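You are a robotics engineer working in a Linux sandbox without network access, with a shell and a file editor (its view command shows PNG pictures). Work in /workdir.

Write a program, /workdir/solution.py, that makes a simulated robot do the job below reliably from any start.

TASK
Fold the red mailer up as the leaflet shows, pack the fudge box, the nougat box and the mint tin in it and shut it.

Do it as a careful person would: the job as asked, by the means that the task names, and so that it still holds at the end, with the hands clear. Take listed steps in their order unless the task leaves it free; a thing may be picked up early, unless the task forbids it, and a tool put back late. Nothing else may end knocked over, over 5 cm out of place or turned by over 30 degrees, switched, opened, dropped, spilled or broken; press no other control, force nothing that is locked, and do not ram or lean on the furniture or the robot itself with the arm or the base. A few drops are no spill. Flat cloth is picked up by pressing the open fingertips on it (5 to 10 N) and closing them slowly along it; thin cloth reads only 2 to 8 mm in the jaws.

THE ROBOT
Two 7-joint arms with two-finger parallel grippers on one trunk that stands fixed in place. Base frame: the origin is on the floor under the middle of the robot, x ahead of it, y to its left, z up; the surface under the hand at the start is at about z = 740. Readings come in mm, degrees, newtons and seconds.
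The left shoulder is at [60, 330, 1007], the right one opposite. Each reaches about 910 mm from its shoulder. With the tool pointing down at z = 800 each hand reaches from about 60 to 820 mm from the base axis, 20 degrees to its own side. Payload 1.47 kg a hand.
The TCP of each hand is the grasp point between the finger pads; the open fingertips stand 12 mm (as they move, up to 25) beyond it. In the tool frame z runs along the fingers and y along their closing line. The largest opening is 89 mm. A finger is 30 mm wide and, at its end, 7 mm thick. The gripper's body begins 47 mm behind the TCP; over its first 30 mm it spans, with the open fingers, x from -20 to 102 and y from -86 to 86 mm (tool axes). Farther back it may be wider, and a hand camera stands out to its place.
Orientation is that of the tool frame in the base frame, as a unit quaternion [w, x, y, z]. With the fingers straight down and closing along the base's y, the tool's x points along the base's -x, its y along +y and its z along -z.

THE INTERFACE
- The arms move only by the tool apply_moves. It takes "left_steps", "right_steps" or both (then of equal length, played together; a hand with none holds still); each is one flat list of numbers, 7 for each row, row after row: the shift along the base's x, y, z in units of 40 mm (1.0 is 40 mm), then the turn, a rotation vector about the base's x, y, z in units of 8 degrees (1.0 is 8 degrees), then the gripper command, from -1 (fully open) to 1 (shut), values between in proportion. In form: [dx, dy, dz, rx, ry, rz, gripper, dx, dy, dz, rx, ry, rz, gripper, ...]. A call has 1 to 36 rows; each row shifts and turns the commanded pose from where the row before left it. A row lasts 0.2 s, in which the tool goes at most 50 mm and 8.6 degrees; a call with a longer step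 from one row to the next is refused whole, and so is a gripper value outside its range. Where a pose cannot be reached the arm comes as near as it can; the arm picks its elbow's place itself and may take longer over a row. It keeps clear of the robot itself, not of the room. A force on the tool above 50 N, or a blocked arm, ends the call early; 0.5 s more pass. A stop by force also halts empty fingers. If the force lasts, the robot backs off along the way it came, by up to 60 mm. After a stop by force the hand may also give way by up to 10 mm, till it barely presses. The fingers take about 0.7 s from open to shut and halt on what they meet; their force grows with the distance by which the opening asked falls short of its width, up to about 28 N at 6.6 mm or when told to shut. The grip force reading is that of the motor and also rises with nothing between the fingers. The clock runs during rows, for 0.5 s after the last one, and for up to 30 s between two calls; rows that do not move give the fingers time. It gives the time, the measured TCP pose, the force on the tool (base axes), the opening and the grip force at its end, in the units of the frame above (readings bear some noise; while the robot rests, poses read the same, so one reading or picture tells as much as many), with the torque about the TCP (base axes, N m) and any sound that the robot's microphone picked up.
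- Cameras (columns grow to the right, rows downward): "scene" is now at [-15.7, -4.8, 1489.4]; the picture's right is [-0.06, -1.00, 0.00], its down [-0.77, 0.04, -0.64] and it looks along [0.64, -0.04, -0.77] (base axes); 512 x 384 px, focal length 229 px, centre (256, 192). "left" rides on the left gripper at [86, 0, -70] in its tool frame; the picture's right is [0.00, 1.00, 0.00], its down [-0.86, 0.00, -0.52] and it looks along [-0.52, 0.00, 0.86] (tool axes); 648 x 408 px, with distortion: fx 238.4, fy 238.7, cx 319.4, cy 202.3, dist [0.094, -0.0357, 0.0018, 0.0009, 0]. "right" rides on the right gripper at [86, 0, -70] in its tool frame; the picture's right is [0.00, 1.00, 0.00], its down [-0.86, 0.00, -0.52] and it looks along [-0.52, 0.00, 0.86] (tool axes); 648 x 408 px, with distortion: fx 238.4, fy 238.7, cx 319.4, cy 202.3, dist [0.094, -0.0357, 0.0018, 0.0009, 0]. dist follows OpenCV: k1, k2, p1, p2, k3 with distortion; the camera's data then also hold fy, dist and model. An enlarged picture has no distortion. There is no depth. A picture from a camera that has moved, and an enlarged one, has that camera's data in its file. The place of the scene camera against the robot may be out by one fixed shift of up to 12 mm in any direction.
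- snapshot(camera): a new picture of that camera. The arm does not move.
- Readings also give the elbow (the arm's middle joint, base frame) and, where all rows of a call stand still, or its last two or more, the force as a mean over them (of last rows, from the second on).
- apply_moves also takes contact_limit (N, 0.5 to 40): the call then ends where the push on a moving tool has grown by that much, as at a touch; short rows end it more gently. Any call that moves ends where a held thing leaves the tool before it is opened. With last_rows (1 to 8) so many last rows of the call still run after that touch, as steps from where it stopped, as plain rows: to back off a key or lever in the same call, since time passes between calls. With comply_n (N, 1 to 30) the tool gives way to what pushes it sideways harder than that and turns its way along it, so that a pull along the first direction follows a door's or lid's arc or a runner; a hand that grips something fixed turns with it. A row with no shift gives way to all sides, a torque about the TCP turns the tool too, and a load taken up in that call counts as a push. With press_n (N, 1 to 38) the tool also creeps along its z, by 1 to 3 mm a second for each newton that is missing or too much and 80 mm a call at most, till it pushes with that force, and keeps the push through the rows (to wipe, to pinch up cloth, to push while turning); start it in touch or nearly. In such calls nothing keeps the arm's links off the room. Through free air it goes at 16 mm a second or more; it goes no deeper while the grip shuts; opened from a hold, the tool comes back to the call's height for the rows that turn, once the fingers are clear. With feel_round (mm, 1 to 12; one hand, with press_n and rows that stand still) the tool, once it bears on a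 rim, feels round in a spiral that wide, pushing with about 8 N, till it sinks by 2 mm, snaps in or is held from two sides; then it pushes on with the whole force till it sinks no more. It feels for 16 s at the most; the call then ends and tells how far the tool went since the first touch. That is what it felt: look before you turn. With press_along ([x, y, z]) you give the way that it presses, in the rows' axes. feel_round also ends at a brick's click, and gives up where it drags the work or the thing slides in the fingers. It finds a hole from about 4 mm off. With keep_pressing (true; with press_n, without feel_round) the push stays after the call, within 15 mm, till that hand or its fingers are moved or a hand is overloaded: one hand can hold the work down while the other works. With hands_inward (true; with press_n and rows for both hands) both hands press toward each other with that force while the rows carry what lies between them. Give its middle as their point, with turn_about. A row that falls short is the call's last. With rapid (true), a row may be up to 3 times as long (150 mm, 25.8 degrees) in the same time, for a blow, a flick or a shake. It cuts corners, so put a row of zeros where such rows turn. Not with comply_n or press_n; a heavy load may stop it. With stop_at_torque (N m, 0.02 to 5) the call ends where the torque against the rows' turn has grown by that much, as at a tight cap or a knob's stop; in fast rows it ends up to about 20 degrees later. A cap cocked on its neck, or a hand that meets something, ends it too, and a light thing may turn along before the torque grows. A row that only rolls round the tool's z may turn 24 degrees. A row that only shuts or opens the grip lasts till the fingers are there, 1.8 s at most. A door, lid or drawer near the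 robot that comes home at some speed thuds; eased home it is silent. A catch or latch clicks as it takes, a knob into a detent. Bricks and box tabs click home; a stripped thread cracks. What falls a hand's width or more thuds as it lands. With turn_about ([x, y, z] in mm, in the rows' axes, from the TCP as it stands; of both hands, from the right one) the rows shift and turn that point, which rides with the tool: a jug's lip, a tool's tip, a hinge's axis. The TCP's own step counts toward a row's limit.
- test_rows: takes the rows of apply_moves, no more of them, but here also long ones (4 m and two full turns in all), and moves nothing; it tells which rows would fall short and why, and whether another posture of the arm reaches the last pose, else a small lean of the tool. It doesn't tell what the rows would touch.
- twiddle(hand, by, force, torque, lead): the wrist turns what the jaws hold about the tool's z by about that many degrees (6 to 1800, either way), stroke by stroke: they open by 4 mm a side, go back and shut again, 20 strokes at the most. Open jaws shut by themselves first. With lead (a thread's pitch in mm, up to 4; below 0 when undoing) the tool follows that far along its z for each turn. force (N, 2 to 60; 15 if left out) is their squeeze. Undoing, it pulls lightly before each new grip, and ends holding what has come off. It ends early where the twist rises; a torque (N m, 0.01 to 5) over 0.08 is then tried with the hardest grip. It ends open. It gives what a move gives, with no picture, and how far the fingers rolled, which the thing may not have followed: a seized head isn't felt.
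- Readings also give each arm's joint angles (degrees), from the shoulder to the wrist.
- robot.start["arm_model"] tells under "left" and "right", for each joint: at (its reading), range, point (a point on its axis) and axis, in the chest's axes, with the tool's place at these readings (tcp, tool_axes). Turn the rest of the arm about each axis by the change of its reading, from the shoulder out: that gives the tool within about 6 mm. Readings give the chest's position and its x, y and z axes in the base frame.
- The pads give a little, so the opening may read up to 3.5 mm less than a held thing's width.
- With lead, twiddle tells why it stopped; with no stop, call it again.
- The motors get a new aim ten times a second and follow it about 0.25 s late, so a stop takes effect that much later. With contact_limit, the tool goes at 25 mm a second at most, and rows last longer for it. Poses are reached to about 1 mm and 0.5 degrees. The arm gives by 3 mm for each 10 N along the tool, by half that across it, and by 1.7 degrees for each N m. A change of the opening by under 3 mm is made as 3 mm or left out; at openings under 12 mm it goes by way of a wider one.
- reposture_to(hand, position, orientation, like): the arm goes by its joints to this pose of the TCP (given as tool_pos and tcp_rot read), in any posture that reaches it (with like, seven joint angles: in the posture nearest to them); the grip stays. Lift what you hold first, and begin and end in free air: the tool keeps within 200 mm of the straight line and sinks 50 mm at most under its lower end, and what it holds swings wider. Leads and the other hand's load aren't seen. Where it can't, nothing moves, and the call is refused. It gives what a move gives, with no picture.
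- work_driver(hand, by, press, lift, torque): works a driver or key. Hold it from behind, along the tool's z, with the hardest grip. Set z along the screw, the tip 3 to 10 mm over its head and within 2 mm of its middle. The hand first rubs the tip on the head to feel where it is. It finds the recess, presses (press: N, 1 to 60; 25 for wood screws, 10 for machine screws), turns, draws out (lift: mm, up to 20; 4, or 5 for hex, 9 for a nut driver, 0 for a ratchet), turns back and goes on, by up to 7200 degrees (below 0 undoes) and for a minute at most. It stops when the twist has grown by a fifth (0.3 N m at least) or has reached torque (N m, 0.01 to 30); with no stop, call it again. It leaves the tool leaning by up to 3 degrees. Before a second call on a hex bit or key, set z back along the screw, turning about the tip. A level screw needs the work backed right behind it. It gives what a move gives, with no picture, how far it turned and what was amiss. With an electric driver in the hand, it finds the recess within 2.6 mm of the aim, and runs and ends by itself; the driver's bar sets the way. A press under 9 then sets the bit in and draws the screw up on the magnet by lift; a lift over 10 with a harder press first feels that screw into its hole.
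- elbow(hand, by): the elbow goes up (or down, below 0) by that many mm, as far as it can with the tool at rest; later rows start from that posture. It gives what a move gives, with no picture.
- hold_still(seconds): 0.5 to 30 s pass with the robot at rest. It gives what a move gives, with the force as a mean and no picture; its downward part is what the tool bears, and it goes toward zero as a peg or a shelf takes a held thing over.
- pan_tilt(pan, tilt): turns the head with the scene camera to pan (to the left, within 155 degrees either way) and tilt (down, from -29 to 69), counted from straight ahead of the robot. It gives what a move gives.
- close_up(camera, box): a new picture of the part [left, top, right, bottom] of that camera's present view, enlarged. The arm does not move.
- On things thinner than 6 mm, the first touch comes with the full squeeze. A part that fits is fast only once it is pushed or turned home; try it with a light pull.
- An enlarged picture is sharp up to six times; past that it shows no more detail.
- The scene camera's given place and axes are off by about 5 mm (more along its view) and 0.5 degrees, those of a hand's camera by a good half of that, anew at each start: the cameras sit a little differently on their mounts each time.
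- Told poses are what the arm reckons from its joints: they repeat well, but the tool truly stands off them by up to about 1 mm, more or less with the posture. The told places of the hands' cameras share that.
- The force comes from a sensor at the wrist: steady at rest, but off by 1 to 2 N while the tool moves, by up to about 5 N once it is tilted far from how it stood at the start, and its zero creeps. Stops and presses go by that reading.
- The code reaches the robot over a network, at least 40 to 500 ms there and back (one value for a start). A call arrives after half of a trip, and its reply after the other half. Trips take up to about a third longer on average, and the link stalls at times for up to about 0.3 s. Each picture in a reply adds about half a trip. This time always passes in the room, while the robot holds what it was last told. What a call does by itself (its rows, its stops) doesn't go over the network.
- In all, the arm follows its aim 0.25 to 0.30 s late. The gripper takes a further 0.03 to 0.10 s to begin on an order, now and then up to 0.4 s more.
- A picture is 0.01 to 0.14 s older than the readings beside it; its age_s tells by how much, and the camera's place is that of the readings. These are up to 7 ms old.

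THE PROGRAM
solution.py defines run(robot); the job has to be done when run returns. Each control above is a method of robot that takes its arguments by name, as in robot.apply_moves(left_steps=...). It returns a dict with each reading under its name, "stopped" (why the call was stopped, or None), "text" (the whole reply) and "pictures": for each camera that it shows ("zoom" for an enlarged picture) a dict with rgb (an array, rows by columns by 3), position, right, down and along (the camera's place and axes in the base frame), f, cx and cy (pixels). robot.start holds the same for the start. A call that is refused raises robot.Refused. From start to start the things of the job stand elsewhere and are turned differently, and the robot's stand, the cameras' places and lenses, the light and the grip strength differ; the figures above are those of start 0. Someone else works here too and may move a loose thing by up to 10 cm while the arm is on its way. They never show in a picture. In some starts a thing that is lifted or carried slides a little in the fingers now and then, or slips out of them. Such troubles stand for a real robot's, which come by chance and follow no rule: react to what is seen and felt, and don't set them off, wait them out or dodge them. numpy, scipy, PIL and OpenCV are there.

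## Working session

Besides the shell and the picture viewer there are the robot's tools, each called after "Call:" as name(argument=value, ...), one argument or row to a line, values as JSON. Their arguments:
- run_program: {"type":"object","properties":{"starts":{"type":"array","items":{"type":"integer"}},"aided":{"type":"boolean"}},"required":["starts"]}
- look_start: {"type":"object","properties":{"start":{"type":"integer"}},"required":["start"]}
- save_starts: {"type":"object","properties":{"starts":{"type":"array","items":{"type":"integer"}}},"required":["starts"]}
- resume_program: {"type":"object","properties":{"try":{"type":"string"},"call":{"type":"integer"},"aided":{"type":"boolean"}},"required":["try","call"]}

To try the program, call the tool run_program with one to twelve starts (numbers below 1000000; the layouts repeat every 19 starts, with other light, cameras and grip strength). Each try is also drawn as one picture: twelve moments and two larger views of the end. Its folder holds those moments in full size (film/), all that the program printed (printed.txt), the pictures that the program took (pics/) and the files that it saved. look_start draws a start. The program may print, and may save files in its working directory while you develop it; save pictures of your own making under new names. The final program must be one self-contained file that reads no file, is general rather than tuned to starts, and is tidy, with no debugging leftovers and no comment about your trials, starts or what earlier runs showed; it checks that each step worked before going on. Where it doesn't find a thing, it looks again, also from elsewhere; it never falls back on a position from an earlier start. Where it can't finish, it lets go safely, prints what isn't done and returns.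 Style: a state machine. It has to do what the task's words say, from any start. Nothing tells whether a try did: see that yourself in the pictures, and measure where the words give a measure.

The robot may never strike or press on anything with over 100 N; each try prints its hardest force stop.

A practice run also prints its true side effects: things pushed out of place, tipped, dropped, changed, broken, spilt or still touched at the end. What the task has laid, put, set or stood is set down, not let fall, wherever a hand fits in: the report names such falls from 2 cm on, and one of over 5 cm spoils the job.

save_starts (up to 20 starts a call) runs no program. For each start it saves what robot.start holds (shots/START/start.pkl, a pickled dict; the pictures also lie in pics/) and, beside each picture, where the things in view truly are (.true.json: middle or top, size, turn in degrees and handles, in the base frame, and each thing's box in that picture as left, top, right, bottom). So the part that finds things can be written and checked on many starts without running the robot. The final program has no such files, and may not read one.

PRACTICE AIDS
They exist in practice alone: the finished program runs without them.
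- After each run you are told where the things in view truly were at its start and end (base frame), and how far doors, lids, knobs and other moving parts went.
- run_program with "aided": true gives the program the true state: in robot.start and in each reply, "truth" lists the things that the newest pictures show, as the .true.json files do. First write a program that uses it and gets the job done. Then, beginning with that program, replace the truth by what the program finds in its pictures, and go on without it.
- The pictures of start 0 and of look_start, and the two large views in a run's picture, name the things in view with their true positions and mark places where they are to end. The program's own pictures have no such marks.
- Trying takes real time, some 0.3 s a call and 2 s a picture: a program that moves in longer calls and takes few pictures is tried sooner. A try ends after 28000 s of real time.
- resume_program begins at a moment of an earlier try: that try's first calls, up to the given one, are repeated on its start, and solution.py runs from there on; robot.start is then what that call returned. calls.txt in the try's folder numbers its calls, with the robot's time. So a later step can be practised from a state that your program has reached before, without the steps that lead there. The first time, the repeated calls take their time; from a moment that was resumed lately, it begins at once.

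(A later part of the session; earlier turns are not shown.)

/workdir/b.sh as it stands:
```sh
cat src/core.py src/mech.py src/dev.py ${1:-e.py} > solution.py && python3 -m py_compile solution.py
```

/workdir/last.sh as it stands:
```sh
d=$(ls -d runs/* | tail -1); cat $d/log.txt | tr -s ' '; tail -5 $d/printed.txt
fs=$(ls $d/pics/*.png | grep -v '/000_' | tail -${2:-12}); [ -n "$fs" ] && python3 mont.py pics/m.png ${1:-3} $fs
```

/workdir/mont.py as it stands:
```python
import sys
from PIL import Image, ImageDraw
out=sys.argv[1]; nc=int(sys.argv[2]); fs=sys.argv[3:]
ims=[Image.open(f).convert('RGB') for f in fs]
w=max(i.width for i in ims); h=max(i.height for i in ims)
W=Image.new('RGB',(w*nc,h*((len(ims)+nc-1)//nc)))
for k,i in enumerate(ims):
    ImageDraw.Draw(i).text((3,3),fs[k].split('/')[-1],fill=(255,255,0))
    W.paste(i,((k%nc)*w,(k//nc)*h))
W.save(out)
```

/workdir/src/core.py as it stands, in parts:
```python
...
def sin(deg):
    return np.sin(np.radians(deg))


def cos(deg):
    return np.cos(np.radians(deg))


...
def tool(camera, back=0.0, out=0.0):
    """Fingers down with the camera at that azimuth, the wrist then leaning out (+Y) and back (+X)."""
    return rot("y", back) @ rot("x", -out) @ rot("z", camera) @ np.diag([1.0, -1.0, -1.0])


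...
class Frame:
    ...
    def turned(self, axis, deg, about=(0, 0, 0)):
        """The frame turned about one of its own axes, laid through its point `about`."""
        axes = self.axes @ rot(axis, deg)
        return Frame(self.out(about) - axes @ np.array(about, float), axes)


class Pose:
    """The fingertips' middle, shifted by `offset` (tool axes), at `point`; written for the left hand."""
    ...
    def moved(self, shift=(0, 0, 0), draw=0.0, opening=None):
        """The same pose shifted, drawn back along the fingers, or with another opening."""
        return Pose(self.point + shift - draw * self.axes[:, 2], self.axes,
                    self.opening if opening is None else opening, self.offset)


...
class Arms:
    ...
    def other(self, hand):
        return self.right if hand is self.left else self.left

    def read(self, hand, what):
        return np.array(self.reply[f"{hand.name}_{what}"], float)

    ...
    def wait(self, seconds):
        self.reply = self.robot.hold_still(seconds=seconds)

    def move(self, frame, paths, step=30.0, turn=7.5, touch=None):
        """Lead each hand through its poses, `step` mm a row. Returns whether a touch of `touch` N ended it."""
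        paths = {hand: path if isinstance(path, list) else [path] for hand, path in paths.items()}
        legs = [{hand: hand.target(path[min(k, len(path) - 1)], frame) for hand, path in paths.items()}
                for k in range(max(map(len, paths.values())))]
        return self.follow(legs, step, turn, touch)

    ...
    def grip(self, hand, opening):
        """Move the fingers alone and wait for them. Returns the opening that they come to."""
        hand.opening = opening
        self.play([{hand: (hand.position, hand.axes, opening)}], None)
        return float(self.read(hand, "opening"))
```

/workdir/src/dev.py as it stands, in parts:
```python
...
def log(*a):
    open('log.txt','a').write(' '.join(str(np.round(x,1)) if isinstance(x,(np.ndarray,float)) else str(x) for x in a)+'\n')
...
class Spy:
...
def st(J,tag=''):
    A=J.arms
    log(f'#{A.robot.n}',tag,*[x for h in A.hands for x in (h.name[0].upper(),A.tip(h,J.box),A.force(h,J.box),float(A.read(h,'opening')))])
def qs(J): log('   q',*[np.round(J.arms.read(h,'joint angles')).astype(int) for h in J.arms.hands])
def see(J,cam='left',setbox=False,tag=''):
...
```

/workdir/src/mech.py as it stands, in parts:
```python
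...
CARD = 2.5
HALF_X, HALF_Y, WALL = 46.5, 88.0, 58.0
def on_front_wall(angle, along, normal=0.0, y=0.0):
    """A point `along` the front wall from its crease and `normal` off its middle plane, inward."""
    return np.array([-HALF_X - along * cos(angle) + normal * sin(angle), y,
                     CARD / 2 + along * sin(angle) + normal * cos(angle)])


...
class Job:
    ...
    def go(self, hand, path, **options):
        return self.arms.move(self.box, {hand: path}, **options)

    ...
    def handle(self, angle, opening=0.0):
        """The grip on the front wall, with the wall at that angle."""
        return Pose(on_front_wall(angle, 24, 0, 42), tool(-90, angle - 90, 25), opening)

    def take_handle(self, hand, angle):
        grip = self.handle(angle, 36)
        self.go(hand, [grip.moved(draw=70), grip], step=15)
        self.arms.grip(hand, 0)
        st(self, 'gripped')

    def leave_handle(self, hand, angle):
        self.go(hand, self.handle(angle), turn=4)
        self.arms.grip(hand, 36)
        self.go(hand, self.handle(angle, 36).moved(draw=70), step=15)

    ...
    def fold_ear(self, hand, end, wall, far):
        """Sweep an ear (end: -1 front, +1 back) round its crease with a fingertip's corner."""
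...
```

View /workdir/pics/m.png

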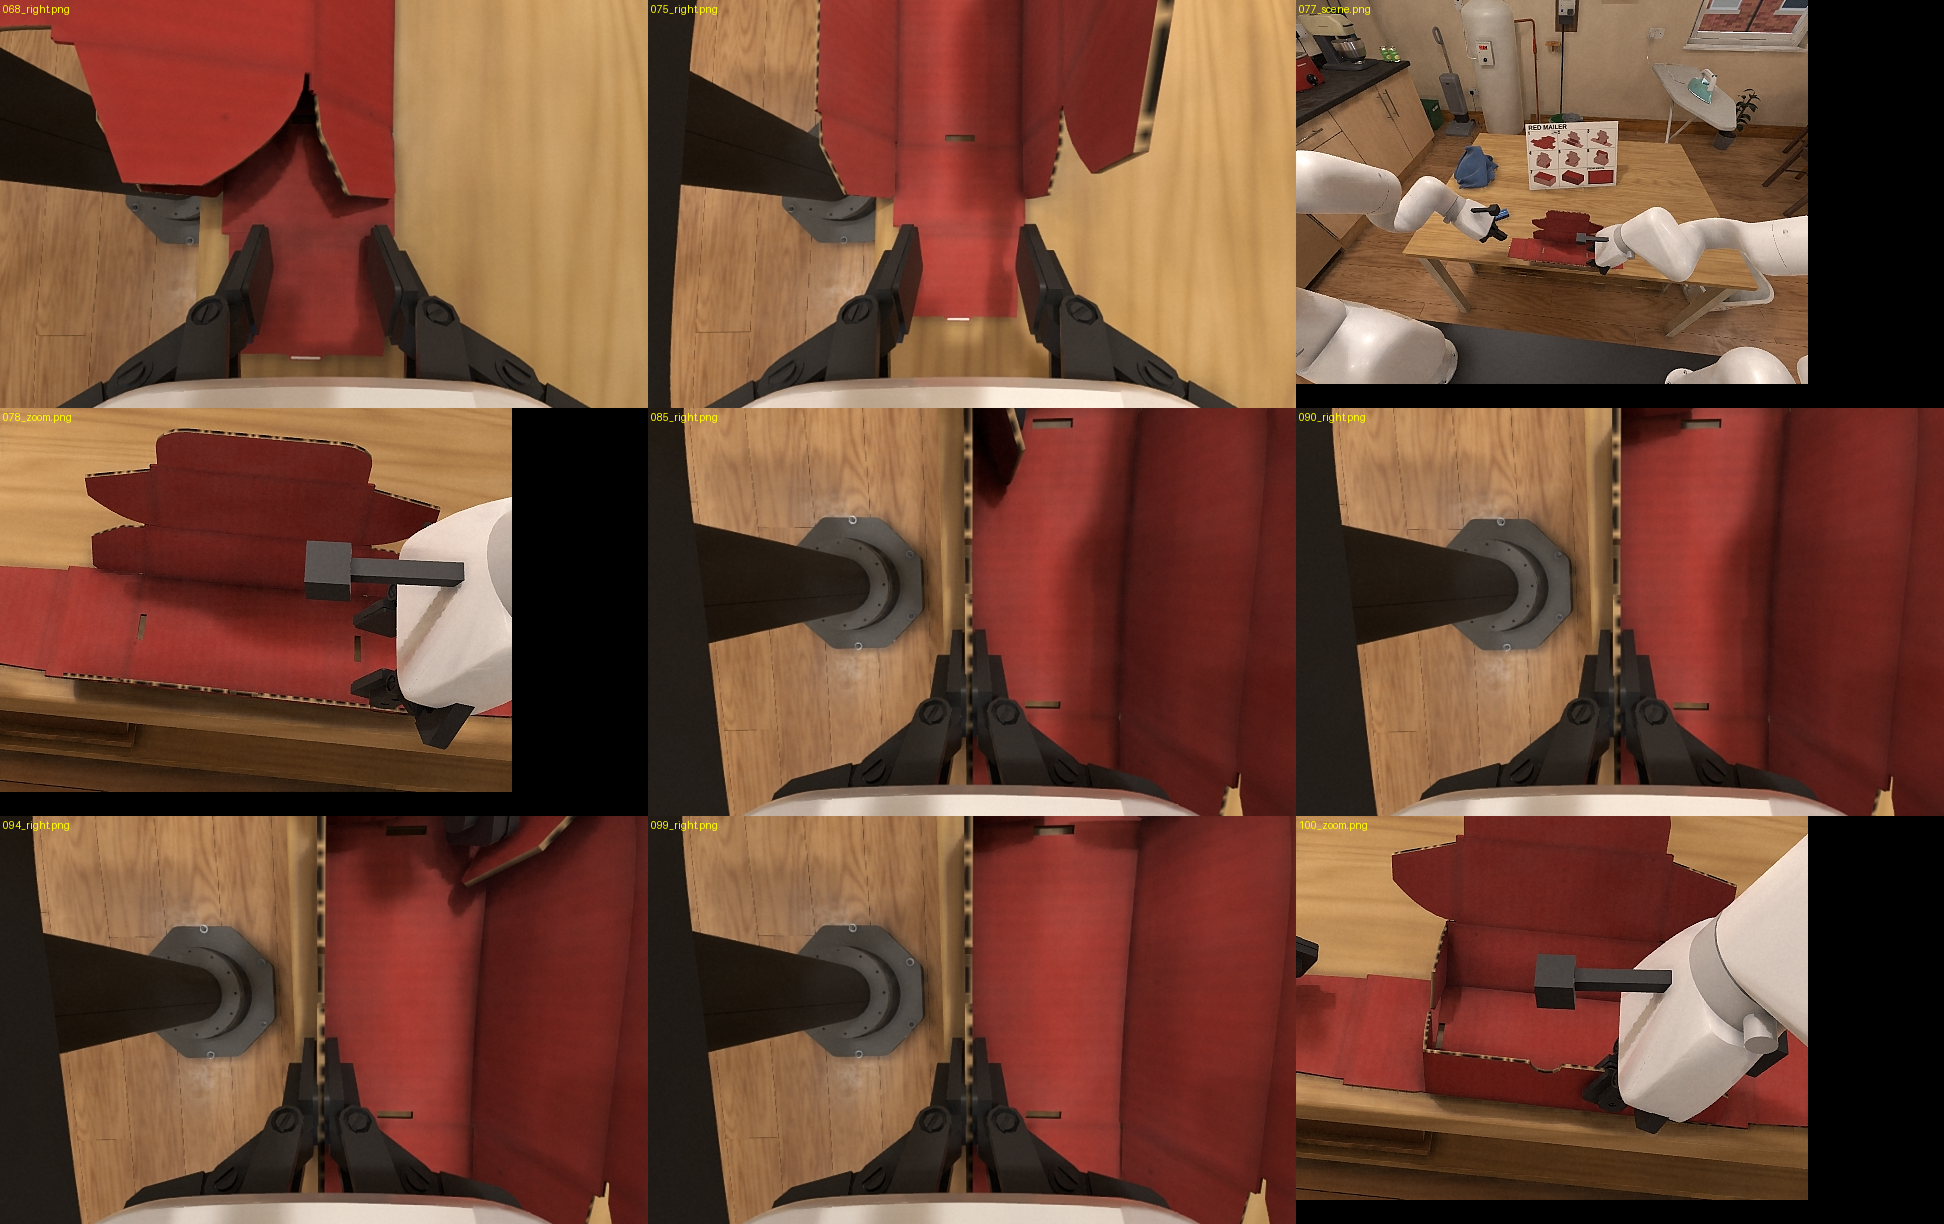

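```bash
cd /workdir && tail -3 runs/021_start4/calls.txt && cat >> src/mech.py <<'E'

    def fold_side(self, hand):
        """Raise a side wall with the inner finger and roll it over, the outer finger backing it."""
        holder = self.arms.other(hand)
        x = -8.0
        profile = np.array([(0, 0, 0), (0, -4, 0), (0, -13, -8.5)])

        def against(point, normal, lean, opening):
            axes = tool(-180, 0, lean)
            contact = profile[np.argmin(profile @ axes.T @ normal)]
            return Pose(point, axes, opening, contact - (0, opening / 2, 0))

        def raising(angle):
            along, normal = np.array([0, cos(angle), sin(angle)]), np.array([0, sin(angle), -cos(angle)])
            lean = np.interp(angle, (20, 70), (38, 18))
            crease = np.array([x, HALF_Y, CARD / 2]) + normal * CARD / 2
            if angle < 90 - lean:
                return Pose(crease + 121.5 * along, tool(-180, 0, lean), 0, (0, -13, -16))
            return against(crease + 108 * along, normal, lean, 0)

        def rolling(angle):
            along, normal = np.array([0, -sin(angle), cos(angle)]), np.array([0, cos(angle), sin(angle)])
            crease = np.array([x, HALF_Y - 6.5 * sin(angle / 2), 59.75 + 6.5 * cos(angle / 2)])
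            point = crease + 42 * along + normal * CARD / 2
            lean = np.interp(angle, (0, 90, 150), (18, 15, 0))
            opening = (92 - point[1]) / cos(lean) if angle >= 90 else np.interp(angle, (0, 60), (0, 53))
            return against(point, normal, lean, opening)

        start = raising(13)
        self.go(hand, start.moved((0, 25, 40)))
        self.arms.move(self.box.turned("x", 7.5 * hand.side, (0, -95 * hand.side, 0)), {holder: self.handle(90)}, turn=2)
        see(self, holder.name, tag='rolled')
        self.go(hand, [start.moved((0, 20, 0)), start], step=10)
        self.go(holder, self.handle(90).moved((0, 0, -2)), turn=2)
        st(self, 'down')
        self.go(hand, [raising(a) for a in range(20, 91, 10)], step=10)
        st(self, 90); see(self, hand.name)
        for part in ((15, 30, 45), (60, 75, 90), (105, 120), (135, 150), (160, 168), (175,)):
            self.go(hand, [rolling(a) for a in part], step=5)
            st(self, part[-1]); see(self, hand.name)
        end = rolling(180)
        self.go(hand, Pose((x, 84.75, end.point[2]), end.axes, 12), step=2)
        self.arms.grip(hand, 0)
        st(self, 'pinched'); see(self, hand.name)
        self.arms.grip(hand, 26)
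        self.go(hand, Pose((x, 84.75, 90), end.axes, 26), step=12)
        see(self, hand.name)
E
cat > e.py <<'E'
def run(robot):
    J=Job(Spy(robot)); A=J.arms; T=A.robot.T; L,R=A.left,A.right
    see(J,'right',setbox=True)
    J.leave_handle(R,79)
    A.move(J.box,{L:J.handle(79,36).moved(draw=90),R:Pose((-40,200,120),tool(-90,0,45),0)})
    see(J,setbox=True)
    J.take_handle(L,79); J.go(L,J.handle(90))
    J.fold_ear(R,-1,90,140)
    J.fold_ear(R,1,78,150)
    J.go(R,[Pose((-10,220,120),tool(-90,0,35),0),Pose((-10,220,120),tool(-180,0,35),0)]); qs(J)
    see(J,'right',setbox=False)
    J.fold_side(R); qs(J)
    see(J,'scene')
E
bash b.sh
```

```text
78 146.1 s apply_moves
79 146.2 s snapshot
80 146.3 s close_up
```

Call:
resume_program(
  try="runs/021_start4",
  call=78,
  aided=true,
)

```text
start 4: the program ran to its end; ended at 224 s after 52 calls; force stops 0; side effects: gift box front is still touched; picture: runs/022_start4/film.png
truly, at the start (base frame, mm): red mailer middle [467.0, -27.0, 741.0], turned -93.0 degrees; fudge box middle [488.0, -294.0, 750.0], turned -120.0 degrees; red mailer inside top [471.0, -28.0, 743.0], turned -93.0 degrees; nougat box middle [579.0, 291.0, 749.0], turned 122.0 degrees; mint tin middle [584.0, -289.0, 749.0], turned -118.0 degrees; red mailer left inner wall middle [476.0, 154.0, 741.0], turned to -0.0 degrees (shut 90.0, open 0.0); red mailer left wall top middle [474.0, 122.0, 741.0], turned to -0.0 degrees (shut 90.0, open 0.0); red mailer left outer wall middle [473.0, 90.0, 741.0], turned to -0.0 degrees (shut 90.0, open 0.0); red mailer left front ear middle [398.0, 81.0, 741.0], turned to -0.0 degrees (shut 90.0, open 0.0); red mailer right inner wall middle [458.0, -209.0, 741.0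], turned to -0.0 degrees (shut 90.0, open 0.0); red mailer right wall top middle [460.0, -177.0, 741.0], turned to -0.0 degrees (shut 90.0, open 0.0); red mailer right outer wall middle [461.0, -145.0, 741.0], turned to -0.0 degrees (shut 90.0, open 0.0); red mailer right front ear middle [388.0, -129.0, 741.0], turned to -0.0 degrees (shut 90.0, open 0.0); red mailer left back ear middle [546.0, 74.0, 741.0], turned to 0.0 degrees (shut 90.0, open 0.0); red mailer right back ear middle [536.0, -136.0, 741.0], turned to 0.0 degrees (shut 90.0, open 0.0); red mailer front wall middle [392.0, -24.0, 741.0], turned to -0.0 degrees (shut 90.0, open 0.0)
truly, at the end (base frame, mm): red mailer middle [433.0, -1.0, 742.0], turned -91.0 degrees; fudge box middle [488.0, -294.0, 750.0], turned -120.0 degrees; red mailer inside top [437.0, -1.0, 743.0], turned -91.0 degrees; nougat box middle [579.0, 291.0, 749.0], turned 122.0 degrees; mint tin middle [584.0, -289.0, 749.0], turned -118.0 degrees; red mailer left front ear middle [409.0, 86.0, 769.0], turned to 85.5 degrees (shut 90.0, open 0.0); red mailer front wall middle [387.0, 0.0, 770.0], turned to 89.7 degrees (shut 90.0, open 0.0); red mailer right wall top middle [432.0, -86.0, 801.0], turned to 73.8 degrees (shut 90.0, open 0.0); red mailer right lid wing middle [500.0, -101.0, 841.0], turned to -0.0 degrees (shut 90.0, open 0.0); red mailer right inner wall middle [432.0, -83.0, 773.0], turned to 105.2 degrees (shut 90.0, open 0.0); red mailer right outer wall middle [432.0, -90.0, 771.0], turned to 89.7 degrees (shut 90.0, open 0.0); red mailer right front ear middle [405.0, -86.0, 769.0], turned to 89.4 degrees (shut 90.0, open 0.0); red mailer left back ear middle [472.0, 85.0, 774.0], turned to 84.4 degrees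 (shut 90.0, open 0.0); red mailer left outer wall middle [436.0, 116.0, 742.0], turned to 0.9 degrees (shut 90.0, open 0.0); red mailer right back ear middle [468.0, -87.0, 774.0], turned to 89.3 degrees (shut 90.0, open 0.0); red mailer lid middle [502.0, -3.0, 841.0], turned to 14.2 degrees (shut 90.0, open 0.0)
truly, parts that move: red mailer left inner wall turns from 90 (shut) to 0 (open) degrees: -0 at the start, -0 to 0.1 on the way, 0.1 at the end; red mailer left wall top turns from 90 (shut) to 0 (open) degrees: -0 at the start, -0 to 0.3 on the way, 0.3 at the end; red mailer left outer wall turns from 90 (shut) to 0 (open) degrees: -0 at the start, -0 to 7.1 on the way, 0.9 at the end; red mailer left front ear turns from 90 (shut) to 0 (open) degrees: -0 at the start, -0 to 148.1 on the way, 85.5 at the end; red mailer right inner wall turns from 90 (shut) to 0 (open) degrees: -0 at the start, -0 to 109.4 on the way, 105.2 at the end; red mailer right wall top turns from 90 (shut) to 0 (open) degrees: -0 at the start, -0.3 to 90.3 on the way, 73.8 at the end; red mailer right outer wall turns from 90 (shut) to 0 (open) degrees: -0 at the start, -0.1 to 90.4 on the way, 89.7 at the end; red mailer right front ear turns from 90 (shut) to 0 (open) degrees: -0 at the start, -0 to 150.8 on the way, 89.4 at the end
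```

```bash
cd /workdir && bash last.sh 4 12
```

```text
#1 see off [433. 0. 2.] -1.0 tilt 0 bw=68 fw=90 lbe=84 lfe=86 liw=0 llw=-0 low=0 lwt=0 lid=15 rbe=-1 rfe=0 rlw=-0 row=0 rwt=-0
#6 see off [ 0. -1. 1.] 0.0 tilt 0 bw=69 fw=78 lbe=84 lfe=86 liw=0 llw=-0 low=0 lwt=0 lid=15 rbe=-1 rlw=-0 row=0 tf=1
#8 gripped L [-50.6 41.6 24.7] [ 0.4 0.2 -0.2] 2.8 R [-40.2 198.7 120.5] [0. 0.7 0. ] 0.0
#11 ear L [-46.6 41.5 24.8] [-0.7 1.6 0.4] 2.8 R [-26.8 72.9 14.1] [0.9 1.9 0. ] 0.0
#12 see off [0. 0. 2.] 0.0 tilt 0 bw=70 fw=90 lbe=84 lfe=86 liw=0 llw=-0 low=0 lwt=0 lid=14 rbe=-1 rfe=150 rlw=-0 row=0 tf=1
#16 see off [0. 0. 2.] 0.0 tilt 0 bw=70 fw=90 lbe=84 lfe=86 liw=0 llw=-0 low=0 lwt=0 lid=14 rbe=-1 rfe=89 rlw=-0 row=0 tf=1
#18 ear L [-45.7 41.9 24.9] [ 1. 2. -0.1] 3.1 R [32.9 66.7 15.3] [-1.6 2.3 2.9] 0.0
#19 see off [1. 1. 2.] 0.0 tilt 0 bw=74 fw=90 lbe=84 lfe=86 liw=0 llw=-0 low=0 lwt=0 lid=14 rbe=150 rfe=89 rlw=-0 row=0 tf=1
#23 see off [0. 0. 2.] 0.0 tilt 0 bw=72 fw=90 lbe=84 lfe=86 liw=0 llw=-0 low=0 lwt=0 lid=14 rbe=88 rfe=89 rlw=-0 row=0 tf=1
 q [ 29 9 8 144 58 22 -108] [ 82 -77 -83 146 -51 58 -140]
#25 see off [0. 0. 2.] 0.0 tilt 0 bw=72 fw=90 lbe=84 lfe=86 liw=0 llw=-0 low=0 lwt=0 lid=14 rfe=89 riw=0
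#28 see rolled off [-0. 1. 14.] 0.0 tilt 7 bw=73 fw=90 lbe=84 lfe=86 llw=-0 low=7 lwt=0 lid=14 riw=0 row=0 rwt=0
#30 down L [-45.4 41.5 24.6] [-0.3 1.8 4.8] 2.8 R [ -8.3 207. 7.2] [-0.3 1.5 -0.1] 0.0
#31 90 L [-45.5 41.3 24.5] [-0.2 0.6 5. ] 2.8 R [-7.5 98.6 97.8] [-0.6 1.2 -0.4] 0.0
#32 see off [1. 0. 2.] 0.0 tilt 0 bw=73 fw=90 lbe=84 lfe=86 low=1 rbe=88 rfe=89 riw=6 rlw=-0 row=85 rwt=7
#33 45 L [-45.5 41.3 24.4] [-0.1 0.6 5.2] 2.8 R [-8.1 79.5 90. ] [-0.2 0.6 1.9] 40.0
#34 see off [1. 0. 1.] 0.0 tilt 0 fw=90 lbe=84 lfe=86 low=1 lid=14 rbe=90 rfe=90 riw=13 rlw=-0 row=90 rwt=31
#35 HAND GAP 0.6
#35 90 L [-45.7 41.4 24.4] [-0.8 1.1 5.4] 2.8 R [-8.1 65.6 59.1] [-0.1 -0.1 1.4] 52.7
#36 see off [1. 0. 1.] 0.0 tilt 0 fw=90 lbe=84 lfe=86 low=1 lid=14 rbe=90 rfe=90 riw=11 rlw=-0 row=90 rwt=73
#37 HAND GAP -0.5
#37 120 L [-45.7 41.2 24.5] [-0.4 1.5 4.4] 2.8 R [-8.1 67.7 41.4] [-0.2 -0.2 1.6] 46.8
#38 see off [0. 0. 1.] 0.0 tilt 0 bw=72 fw=90 lbe=84 lfe=86 low=1 rbe=89 rfe=89 riw=26 rlw=-0 row=90 rwt=88
#39 HAND GAP -0.5
#39 150 L [-45.9 41.2 24.5] [-0.5 0.3 4.4] 2.8 R [-7.8 74.6 26.7] [-0.2 -1. 1.3] 32.5
#40 see off [0. 0. 2.] 0.0 tilt 0 bw=72 fw=90 lbe=84 lfe=86 low=1 lwt=0 rbe=89 rfe=89 riw=56 rlw=-0 row=89 rwt=89
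#41 168 L [-45.8 41.5 24.3] [-0.6 0.9 4.2] 2.8 R [-7.5 79.6 21.6] [ 0.2 -1.6 3.5] 20.8
#42 see off [0. 0. 1.] 0.0 tilt 0 bw=72 fw=90 lbe=84 lfe=86 low=1 lwt=0 rbe=89 rfe=89 riw=73 rlw=-0 row=89 rwt=90
#43 175 L [-45.8 41.4 24.3] [-0.6 1. 4.3] 2.8 R [-7.3 81.2 21.4] [-0.2 -2.1 5.9] 18.9
#44 see off [0. 0. 1.] 0.0 tilt 0 bw=72 fw=90 lbe=84 lfe=86 low=1 lwt=0 rbe=89 rfe=89 riw=83 rlw=-0 row=89 rwt=84
#46 pinched L [-45.8 41.6 24.3] [-0.5 1.4 4.2] 2.8 R [-7.6 85. 21.1] [-1.8 3.6 8.3] 9.3
#47 see off [0. 0. 1.] 0.0 tilt 0 bw=72 fw=90 lbe=84 lfe=86 low=1 lwt=0 rbe=90 rfe=90 riw=109 rlw=-0 row=90 rwt=71
#50 see off [0. 0. 2.] 0.0 tilt 0 fw=90 lbe=84 lfe=86 low=1 lid=14 rbe=89 rfe=89 riw=105 rlw=-0 row=90 rwt=74
 q [ 29 9 8 144 59 22 -108] [ 132 -48 -90 129 -55 66 -106]
#52 see off [0. 0. 2.] 0.0 tilt 0 fw=90 lbe=84 lfe=86 low=1 lid=14 rbe=89 rfe=89 riw=105 rlw=-0 row=90 rwt=74
```

```bash
cd /workdir && python3 mont.py pics/m.png 3 $(ls runs/022_start4/pics/*.png | tail -10 | grep -v scene); grep -i -n "click\|sound" runs/022_start4/*.txt | head
```

```text
(no output)
```

View /workdir/pics/m.png

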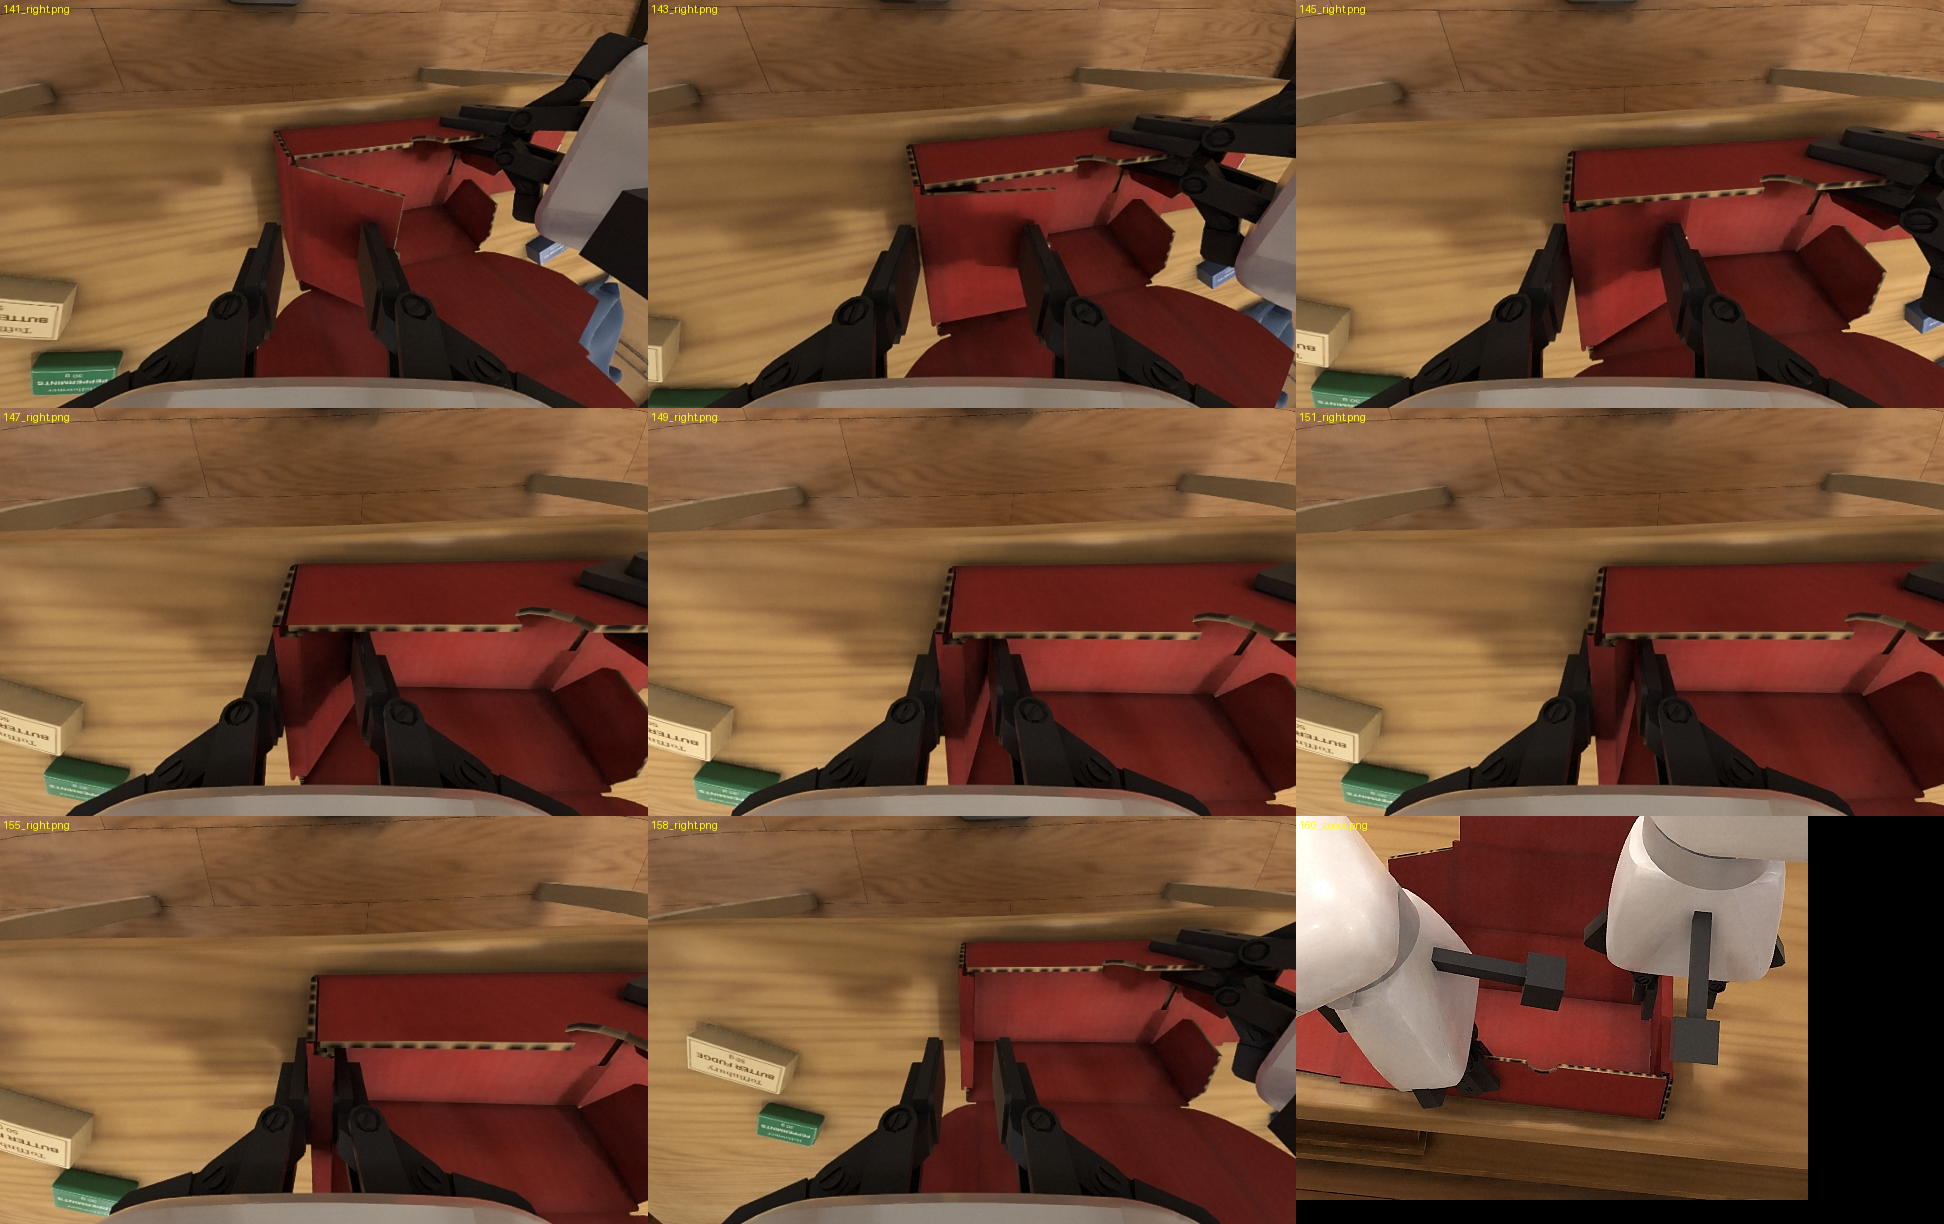

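```bash
cd /workdir
tail -6 runs/022_start4/calls.txt; cat > e.py <<'E'
def run(robot):
    J=Job(Spy(robot)); A=J.arms; T=A.robot.T; L,R=A.left,A.right
    see(J,'right',setbox=True)
    p=Pose((0,83,62),tool(-180),0)
    J.go(R,p.moved((0,0,20)))
    for d in (2,0,-2,-4,-6,-8):
        J.go(R,p.moved((0,0,d)),step=2); st(J,d); see(J,'right')
    log([k for k in A.reply]); log([l for l in A.reply['text'].split('\n') if not l.startswith(('left','right'))])
    J.go(R,p.moved((0,0,20))); see(J,'right')
    J.go(R,Pose((0,70,100),tool(-130,0,10),60)); see(J,'right')
    robot.close_up(camera='left',box=[200,0,440,150])
E
bash b.sh
```

```text
125 220.4 s snapshot
126 221.8 s apply_moves
127 223.8 s apply_moves
128 223.9 s snapshot
129 224.0 s snapshot
130 224.1 s close_up
```

Call:
resume_program(
  try="runs/022_start4",
  call=127,
  aided=true,
)

```text
start 4: the program ran to its end; ended at 235 s after 19 calls; force stops 0; side effects: gift box front is still touched; picture: runs/023_start4/film.png
truly, at the start (base frame, mm): red mailer middle [467.0, -27.0, 741.0], turned -93.0 degrees; fudge box middle [488.0, -294.0, 750.0], turned -120.0 degrees; red mailer inside top [471.0, -28.0, 743.0], turned -93.0 degrees; nougat box middle [579.0, 291.0, 749.0], turned 122.0 degrees; mint tin middle [584.0, -289.0, 749.0], turned -118.0 degrees; red mailer left inner wall middle [476.0, 154.0, 741.0], turned to -0.0 degrees (shut 90.0, open 0.0); red mailer left wall top middle [474.0, 122.0, 741.0], turned to -0.0 degrees (shut 90.0, open 0.0); red mailer left outer wall middle [473.0, 90.0, 741.0], turned to -0.0 degrees (shut 90.0, open 0.0); red mailer left front ear middle [398.0, 81.0, 741.0], turned to -0.0 degrees (shut 90.0, open 0.0); red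 mailer right inner wall middle [458.0, -209.0, 741.0], turned to -0.0 degrees (shut 90.0, open 0.0); red mailer right wall top middle [460.0, -177.0, 741.0], turned to -0.0 degrees (shut 90.0, open 0.0); red mailer right outer wall middle [461.0, -145.0, 741.0], turned to -0.0 degrees (shut 90.0, open 0.0); red mailer right front ear middle [388.0, -129.0, 741.0], turned to -0.0 degrees (shut 90.0, open 0.0); red mailer left back ear middle [546.0, 74.0, 741.0], turned to 0.0 degrees (shut 90.0, open 0.0); red mailer right back ear middle [536.0, -136.0, 741.0], turned to 0.0 degrees (shut 90.0, open 0.0); red mailer front wall middle [392.0, -24.0, 741.0], turned to -0.0 degrees (shut 90.0, open 0.0)
truly, at the end (base frame, mm): red mailer middle [433.0, -1.0, 742.0], turned -91.0 degrees; fudge box middle [488.0, -294.0, 750.0], turned -120.0 degrees; red mailer inside top [437.0, -1.0, 743.0], turned -91.0 degrees; mint tin middle [584.0, -289.0, 749.0], turned -118.0 degrees; red mailer left front ear middle [409.0, 86.0, 769.0], turned to 85.4 degrees (shut 90.0, open 0.0); red mailer front wall middle [387.0, 0.0, 770.0], turned to 90.0 degrees (shut 90.0, open 0.0); red mailer right wall top middle [431.0, -86.0, 800.0], turned to 87.2 degrees (shut 90.0, open 0.0); red mailer right lid wing middle [500.0, -100.0, 841.0], turned to -0.0 degrees (shut 90.0, open 0.0); red mailer right inner wall middle [432.0, -82.0, 772.0], turned to 92.1 degrees (shut 90.0, open 0.0); red mailer left back ear middle [471.0, 85.0, 774.0], turned to 84.4 degrees (shut 90.0, open 0.0); red mailer right outer wall middle [431.0, -89.0, 771.0], turned to 89.5 degrees (shut 90.0, open 0.0); red mailer left outer wall middle [436.0, 117.0, 742.0], turned to 0.8 degrees (shut 90.0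, open 0.0); red mailer right back ear middle [468.0, -87.0, 774.0], turned to 89.2 degrees (shut 90.0, open 0.0); red mailer right front ear middle [405.0, -85.0, 769.0], turned to 89.4 degrees (shut 90.0, open 0.0); red mailer lid middle [502.0, -2.0, 841.0], turned to 14.2 degrees (shut 90.0, open 0.0); red mailer tuck flap middle [506.0, -2.0, 911.0], turned to 1.3 degrees (shut 90.0, open 0.0)
truly, parts that move: red mailer left inner wall turns from 90 (shut) to 0 (open) degrees: -0 at the start, -0 to 0.1 on the way, 0.1 at the end; red mailer left wall top turns from 90 (shut) to 0 (open) degrees: -0 at the start, -0 to 0.3 on the way, 0.3 at the end; red mailer left outer wall turns from 90 (shut) to 0 (open) degrees: -0 at the start, -0 to 7.1 on the way, 0.8 at the end; red mailer left front ear turns from 90 (shut) to 0 (open) degrees: -0 at the start, -0 to 85.5 on the way, 85.4 at the end; red mailer right inner wall turns from 90 (shut) to 0 (open) degrees: -0 at the start, -0 to 109.4 on the way, 92.1 at the end; red mailer right wall top turns from 90 (shut) to 0 (open) degrees: -0 at the start, -0.3 to 90.3 on the way, 87.2 at the end; red mailer right outer wall turns from 90 (shut) to 0 (open) degrees: -0 at the start, -0 to 90.5 on the way, 89.5 at the end; red mailer right front ear turns from 90 (shut) to 0 (open) degrees: -0 at the start, -0 to 150.8 on the way, 89.4 at the end
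```

```bash
cd /workdir && bash last.sh 2 2
```

```text
#1 see off [433. -1. 2.] -1.0 tilt 0 fw=90 lbe=84 lfe=86 low=1 lid=14 rbe=89 rfe=89 riw=105 rlw=-0 row=90 rwt=74
#3 2 L [-45.9 41.2 24.3] [ 0.5 -0.4 4.1] 2.8 R [ 0.6 82.4 63.8] [-0.4 0. 0.1] 0.0
#4 see off [0. 0. 2.] 0.0 tilt 0 fw=90 lbe=84 lfe=85 low=1 lid=14 rbe=89 rfe=89 riw=105 rlw=-0 row=90 rwt=74
#5 0 L [-45.9 41.2 24.2] [ 0.3 -0.5 3.9] 2.8 R [ 0.4 82.3 62.2] [0.1 0.3 1.2] 0.0
#6 see off [0. 0. 2.] 0.0 tilt 0 fw=90 lbe=84 lfe=85 low=1 lid=14 rbe=89 rfe=89 riw=102 rlw=-0 row=90 rwt=77
#7 heard: click
#7 -2 L [-46.1 41.4 24.3] [-0.1 0.6 3.2] 2.8 R [ 0.3 82.1 61.6] [-0.9 0.5 3.5] 0.0
#8 see off [0. 0. 1.] 0.0 tilt 0 fw=90 lbe=84 lfe=85 low=1 lid=14 rbe=89 rfe=89 riw=98 rlw=-0 row=90 rwt=81
#9 -4 L [-46.1 41.3 24.2] [-0.1 0.5 3.3] 2.8 R [ 0.4 81.3 61.3] [-1.6 0.7 6.5] 0.0
#10 see off [0. 0. 2.] 0.0 tilt 0 fw=90 lbe=84 lfe=85 low=1 lid=14 rbe=90 rfe=90 riw=98 rlw=-0 row=90 rwt=81
#11 -6 L [-46.1 41.3 24.2] [0.1 0.4 3. ] 2.8 R [ 0.4 81.1 60.8] [-2.3 1.6 10.4] 0.0
#12 see off [0. 0. 2.] 0.0 tilt 0 fw=90 lbe=84 lfe=85 low=1 lid=14 rbe=90 rfe=90 riw=95 rlw=-0 row=90 rwt=84
#13 -8 L [-46.1 41.3 24.2] [0.4 0.3 2.4] 2.8 R [ 0.4 81. 60.4] [-3.1 3.6 15.4] 0.0
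#14 see off [0. 0. 1.] 0.0 tilt 0 fw=90 lbe=84 lfe=85 low=1 lid=14 rbe=90 rfe=90 riw=92 rlw=-0 row=90 rwt=87
['stopped', 'text', 'clock', 'left_tool_pos', 'left_tcp_rot', 'left_ft_force', 'left_moment', 'left_opening', 'left_grasp_force', 'left_joint angles', 'left_elbow', 'right_tool_pos', 'right_tcp_rot', 'right_ft_force', 'right_moment', 'right_opening', 'right_grasp_force', 'right_joint angles', 'right_elbow', "right joints allow a turn about the tool's z of", 'chest position', 'chest axes', 'head pan, tilt', 'truth', 'pictures']
['clock: 232.0', 'chest position: [-0.4, -0.0, 1006.9]', 'chest axes: [[1.0, 0.0, 0.0003], [0.0, 1.0, 0.0], [-0.0003, 0.0, 1.0]]', 'head pan, tilt: [5.9, 44.2]']
#16 see off [0. 0. 1.] 0.0 tilt 0 fw=90 lbe=84 lfe=85 low=1 lid=14 rbe=90 rfe=90 riw=92 rlw=-0 row=90 rwt=87
#18 see off [0. 0. 2.] 0.0 tilt 0 fw=90 lbe=84 lfe=85 low=1 lid=14 rbe=89 rfe=89 riw=92 rlw=-0 row=90 rwt=87
```

```bash
cd /workdir && python3 - <<'E'
s=open('src/mech.py').read()
a=s.index("        self.go(hand, [raising(a) for a in range(20, 91, 10)]")
s=s[:a]+'''        self.go(hand, [raising(a) for a in range(20, 91, 10)] + [rolling(a) for a in (15, 30, 45)], step=10)
        self.go(hand, [rolling(a) for a in (60, 75, 90, 105, 120, 135, 150, 160, 168, 175)], step=5)
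        end = rolling(180)
        self.go(hand, Pose((x, 84.75, end.point[2]), end.axes, 12), step=2)
        self.arms.grip(hand, 0)
        st(self, 'pinched'); see(self, hand.name)
        self.arms.grip(hand, 26)
        self.go(hand, [Pose((x, 84.75, 80), end.axes, 26), Pose((x, 84, 80), end.axes, 0)], step=15)
        see(self, hand.name)
        self.go(hand, Pose((x, 84, 52), end.axes, 0), step=4)
        st(self, 'pressed')
        self.go(hand, Pose((x, 84, 90), end.axes, 0), step=15)
        see(self, hand.name)
'''
s=s.replace("on_front_wall(angle, 24, 0, 42), tool(-90, angle - 90, 25)","on_front_wall(angle, 27, 0, 40), tool(-90, angle - 90, 32)")
open('src/mech.py','w').write(s)
E
cat > e.py <<'E'
def run(robot):
    J=Job(Spy(robot)); A=J.arms; T=A.robot.T; L,R=A.left,A.right
    see(J,'right',setbox=True)
    J.go(R,[Pose((-10,150,150),tool(-90,0,25),36)])
    A.grip(L,36); J.go(L,J.handle(90,36).moved(draw=70)); see(J,'right')
    A.move(J.box,{L:[Pose((-10,220,120),tool(-90,0,35),0),Pose((-10,220,120),tool(-180,0,35),0)],R:J.handle(88,36).moved(draw=90)})
    see(J,'right',setbox=True)
    J.take_handle(R,88); J.go(R,J.handle(90))
    J.fold_side(L); qs(J)
    J.go(L,[Pose((20,200,120),tool(-180,0,25),0),Pose((85,180,90),tool(-90,0,55),0),Pose((85,130,35),tool(-90,0,55),0),Pose((85,65,30),tool(-90,0,55),0)])
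    for x in (65,58,54,51):
        J.go(L,Pose((x,65,30),tool(-90,0,55),0),step=4); st(J,x); see(J,'right')
    J.go(L,Pose((85,65,30),tool(-90,0,55),0)); see(J,'right')
    J.go(L,Pose((85,200,100),tool(-90,0,55),0))
    A.grip(R,36); J.go(R,J.handle(90,36).moved(draw=120)); see(J,'right'); A.wait(20); see(J,'right'); see(J,'scene')
E
bash b.sh;  tail -4 runs/023_start4/calls.txt
```

```text
143 233.0 s snapshot
144 235.0 s apply_moves
145 235.1 s snapshot
146 235.2 s close_up
```

Call:
resume_program(
  try="runs/023_start4",
  call=144,
  aided=true,
)

```text
start 4: the program ran to its end; ended at 315 s after 45 calls; force stops 0; side effects: none; picture: runs/024_start4/film.png
truly, at the start (base frame, mm): red mailer middle [467.0, -27.0, 741.0], turned -93.0 degrees; fudge box middle [488.0, -294.0, 750.0], turned -120.0 degrees; red mailer inside top [471.0, -28.0, 743.0], turned -93.0 degrees; nougat box middle [579.0, 291.0, 749.0], turned 122.0 degrees; mint tin middle [584.0, -289.0, 749.0], turned -118.0 degrees; red mailer left inner wall middle [476.0, 154.0, 741.0], turned to -0.0 degrees (shut 90.0, open 0.0); red mailer left wall top middle [474.0, 122.0, 741.0], turned to -0.0 degrees (shut 90.0, open 0.0); red mailer left outer wall middle [473.0, 90.0, 741.0], turned to -0.0 degrees (shut 90.0, open 0.0); red mailer left front ear middle [398.0, 81.0, 741.0], turned to -0.0 degrees (shut 90.0, open 0.0); red mailer right inner wall middle [458.0, -209.0, 741.0], turned to -0.0 degrees (shut 90.0, open 0.0); red mailer right wall top middle [460.0, -177.0, 741.0], turned to -0.0 degrees (shut 90.0, open 0.0); red mailer right outer wall middle [461.0, -145.0, 741.0], turned to -0.0 degrees (shut 90.0, open 0.0); red mailer right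 front ear middle [388.0, -129.0, 741.0], turned to -0.0 degrees (shut 90.0, open 0.0); red mailer left back ear middle [546.0, 74.0, 741.0], turned to 0.0 degrees (shut 90.0, open 0.0); red mailer right back ear middle [536.0, -136.0, 741.0], turned to 0.0 degrees (shut 90.0, open 0.0); red mailer front wall middle [392.0, -24.0, 741.0], turned to -0.0 degrees (shut 90.0, open 0.0)
truly, at the end (base frame, mm): red mailer middle [431.0, 0.0, 741.0], turned -91.0 degrees; fudge box middle [488.0, -294.0, 750.0], turned -120.0 degrees; red mailer inside top [435.0, 0.0, 743.0], turned -91.0 degrees; nougat box middle [579.0, 291.0, 749.0], turned 122.0 degrees; mint tin middle [584.0, -289.0, 749.0], turned -118.0 degrees; red mailer right wall top middle [430.0, -85.0, 800.0], turned to 87.2 degrees (shut 90.0, open 0.0); red mailer left lid wing middle [500.0, 97.0, 841.0], turned to 1.2 degrees (shut 90.0, open 0.0); red mailer right lid wing middle [499.0, -99.0, 841.0], turned to -0.0 degrees (shut 90.0, open 0.0); red mailer right outer wall middle [430.0, -89.0, 771.0], turned to 89.5 degrees (shut 90.0, open 0.0); red mailer right inner wall middle [431.0, -82.0, 772.0], turned to 92.1 degrees (shut 90.0, open 0.0); red mailer right back ear middle [466.0, -86.0, 774.0], turned to 89.3 degrees (shut 90.0, open 0.0); red mailer left back ear middle [468.0, 85.0, 774.0], turned to 89.2 degrees (shut 90.0, open 0.0); red mailer front wall middle [385.0, 0.0, 770.0], turned to 90.7 degrees (shut 90.0, open 0.0); red mailer left wall top middle [432.0, 85.0, 800.0], turned to 87.8 degrees (shut 90.0, open 0.0); red mailer tuck flap middle [505.0, -1.0, 911.0], turned to 1.3 degrees (shut 90.0, open 0.0); red mailer lid middle [500.0, -1.0, 841.0], turned to 13.1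 degrees (shut 90.0, open 0.0)
truly, parts that move: red mailer left inner wall turns from 90 (shut) to 0 (open) degrees: -0 at the start, -0 to 110 on the way, 91.4 at the end; red mailer left wall top turns from 90 (shut) to 0 (open) degrees: -0 at the start, -0 to 88.3 on the way, 87.8 at the end; red mailer left outer wall turns from 90 (shut) to 0 (open) degrees: -0 at the start, -0 to 90.5 on the way, 89.5 at the end; red mailer left front ear turns from 90 (shut) to 0 (open) degrees: -0 at the start, -0 to 90.4 on the way, 89.4 at the end; red mailer right inner wall turns from 90 (shut) to 0 (open) degrees: -0 at the start, -0 to 105.2 on the way, 92.1 at the end; red mailer right wall top turns from 90 (shut) to 0 (open) degrees: -0 at the start, -0 to 87.2 on the way, 87.2 at the end; red mailer right outer wall turns from 90 (shut) to 0 (open) degrees: -0 at the start, -0 to 90.5 on the way, 89.5 at the end; red mailer right front ear turns from 90 (shut) to 0 (open) degrees: -0 at the start, -0 to 90.2 on the way, 89.4 at the end
```

```bash
cd /workdir && bash last.sh 2 4
```

```text
#1 see off [433. -1. 2.] -1.0 tilt 0 fw=90 lbe=84 lfe=85 low=1 lid=14 rbe=89 rfe=89 riw=92 rlw=-0 row=90 rwt=87 tf=1
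#5 see off [0. 0. 1.] 0.0 tilt 0 bw=71 fw=90 lbe=84 lfe=85 liw=0 llw=-0 low=1 lid=14 riw=92 rlw=-0 row=90 rwt=87
#7 see off [0. 0. 1.] 0.0 tilt 0 bw=71 fw=90 liw=0 llw=-0 lid=14 rbe=89 rfe=89 riw=92 rlw=-0 row=90 rwt=87 tf=1
#9 gripped L [ -9.4 219.8 118.7] [-0.3 0.5 0.1] 0.0 R [-47.9 40.1 27.6] [-0.2 0.5 0.4] 2.8
#13 see rolled off [-2. -0. 14.] 1.0 tilt 7 bw=71 fw=90 lfe=85 liw=0 low=1 lid=14 rbe=89 rfe=89 riw=92 rlw=-0 row=90 rwt=87
#15 down L [ -8. 207.7 5.5] [-0.4 1.1 -0.4] 0.0 R [-46.3 39.8 27.7] [-0.5 2. 3.6] 2.8
#19 pinched L [-7.5 85.4 20.7] [-0.5 3.5 9.4] 9.3 R [-47.1 39.9 27.3] [-0.7 2. 4.2] 2.8
#20 see off [-1. 1. 1.] 0.0 tilt 0 fw=90 lbe=90 lfe=90 liw=110 low=90 lwt=70 rbe=89 rfe=89 riw=92 row=90 rwt=87
#23 see off [-1. 1. 2.] 0.0 tilt 0 fw=90 lbe=89 lfe=89 liw=107 llw=-0 low=90 lwt=72 rfe=89 riw=92 row=90 rwt=87
#24 heard: click
#24 pressed L [-7.6 82.9 60.1] [-5. 5.8 23. ] 0.0 R [-46.8 39.8 27.1] [0.6 0.6 3.3] 2.8
#26 see off [-1. 1. 2.] 0.0 tilt 0 fw=90 lfe=89 liw=91 llw=-0 low=90 lwt=88 rbe=89 rfe=89 riw=92 row=90 rwt=87
 q [ 136 -23 -100 131 -31 49 -124] [ 130 -41 -112 149 -44 8 -36]
#28 65 L [73.6 73.4 29.6] [ 6.9 12. 1.6] 0.0 R [-47.9 43.9 26.8] [-4.4 11.2 8. ] 3.1
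#29 see off [-1.9 -4. 2. ] 0.0 tilt 0 fw=91 lbe=89 liw=91 llw=15 low=90 lwt=88 rbe=89 rfe=89 riw=92 row=90 rwt=87
#30 58 L [69.4 75. 30.1] [10.6 14. 2.1] 0.0 R [-49.6 43.9 26.7] [-6.4 12.2 9.6] 2.8
#31 see off [-3.9 -3.1 2. ] 1.0 tilt 1 fw=91 lbe=89 liw=91 llw=14 low=90 lwt=88 rbe=89 rfe=89 riw=92 row=90 rwt=87
#32 54 L [66.4 75.8 30.7] [11.6 13.7 1.9] 0.0 R [-50.8 44.1 26.9] [-7.9 13.3 10.4] 3.1
#33 see off [-5.9 -3.1 2. ] 1.0 tilt 1 fw=91 lbe=89 liw=91 llw=14 low=90 lwt=88 rbe=89 rfe=89 riw=92 row=90 rwt=87
#34 51 L [64.7 76.6 30.7] [12.6 14.6 1.3] 0.0 R [-51.4 44.2 26.8] [-9.4 14.4 11.1] 3.1
#35 see off [-7. -2.1 2. ] 2.0 tilt 1 fw=91 lbe=89 liw=91 llw=14 low=90 lwt=88 rbe=89 rfe=89 riw=92 row=90 rwt=87
#37 see off [ 3.1 -5.9 2. ] -4.0 tilt 0 fw=91 lbe=89 liw=91 llw=12 low=90 lwt=88 rbe=89 rfe=89 riw=92 row=90 rwt=87
#41 see off [-2. 1. 1.] 0.0 tilt 0 fw=91 lbe=89 llw=1 lwt=88 lid=13 rbe=89 riw=92 rlw=-0 row=90 rwt=87 tf=1
#43 see off [-2. 1. 1.] 0.0 tilt 0 fw=91 lbe=89 llw=1 lwt=88 lid=13 rbe=89 riw=92 rlw=-0 row=90 rwt=87 tf=1
#45 see off [-2. 1. 1.] 0.0 tilt 0 fw=91 lbe=89 llw=1 lwt=88 lid=13 rbe=89 riw=92 rlw=-0 row=90 rwt=87 tf=1
```

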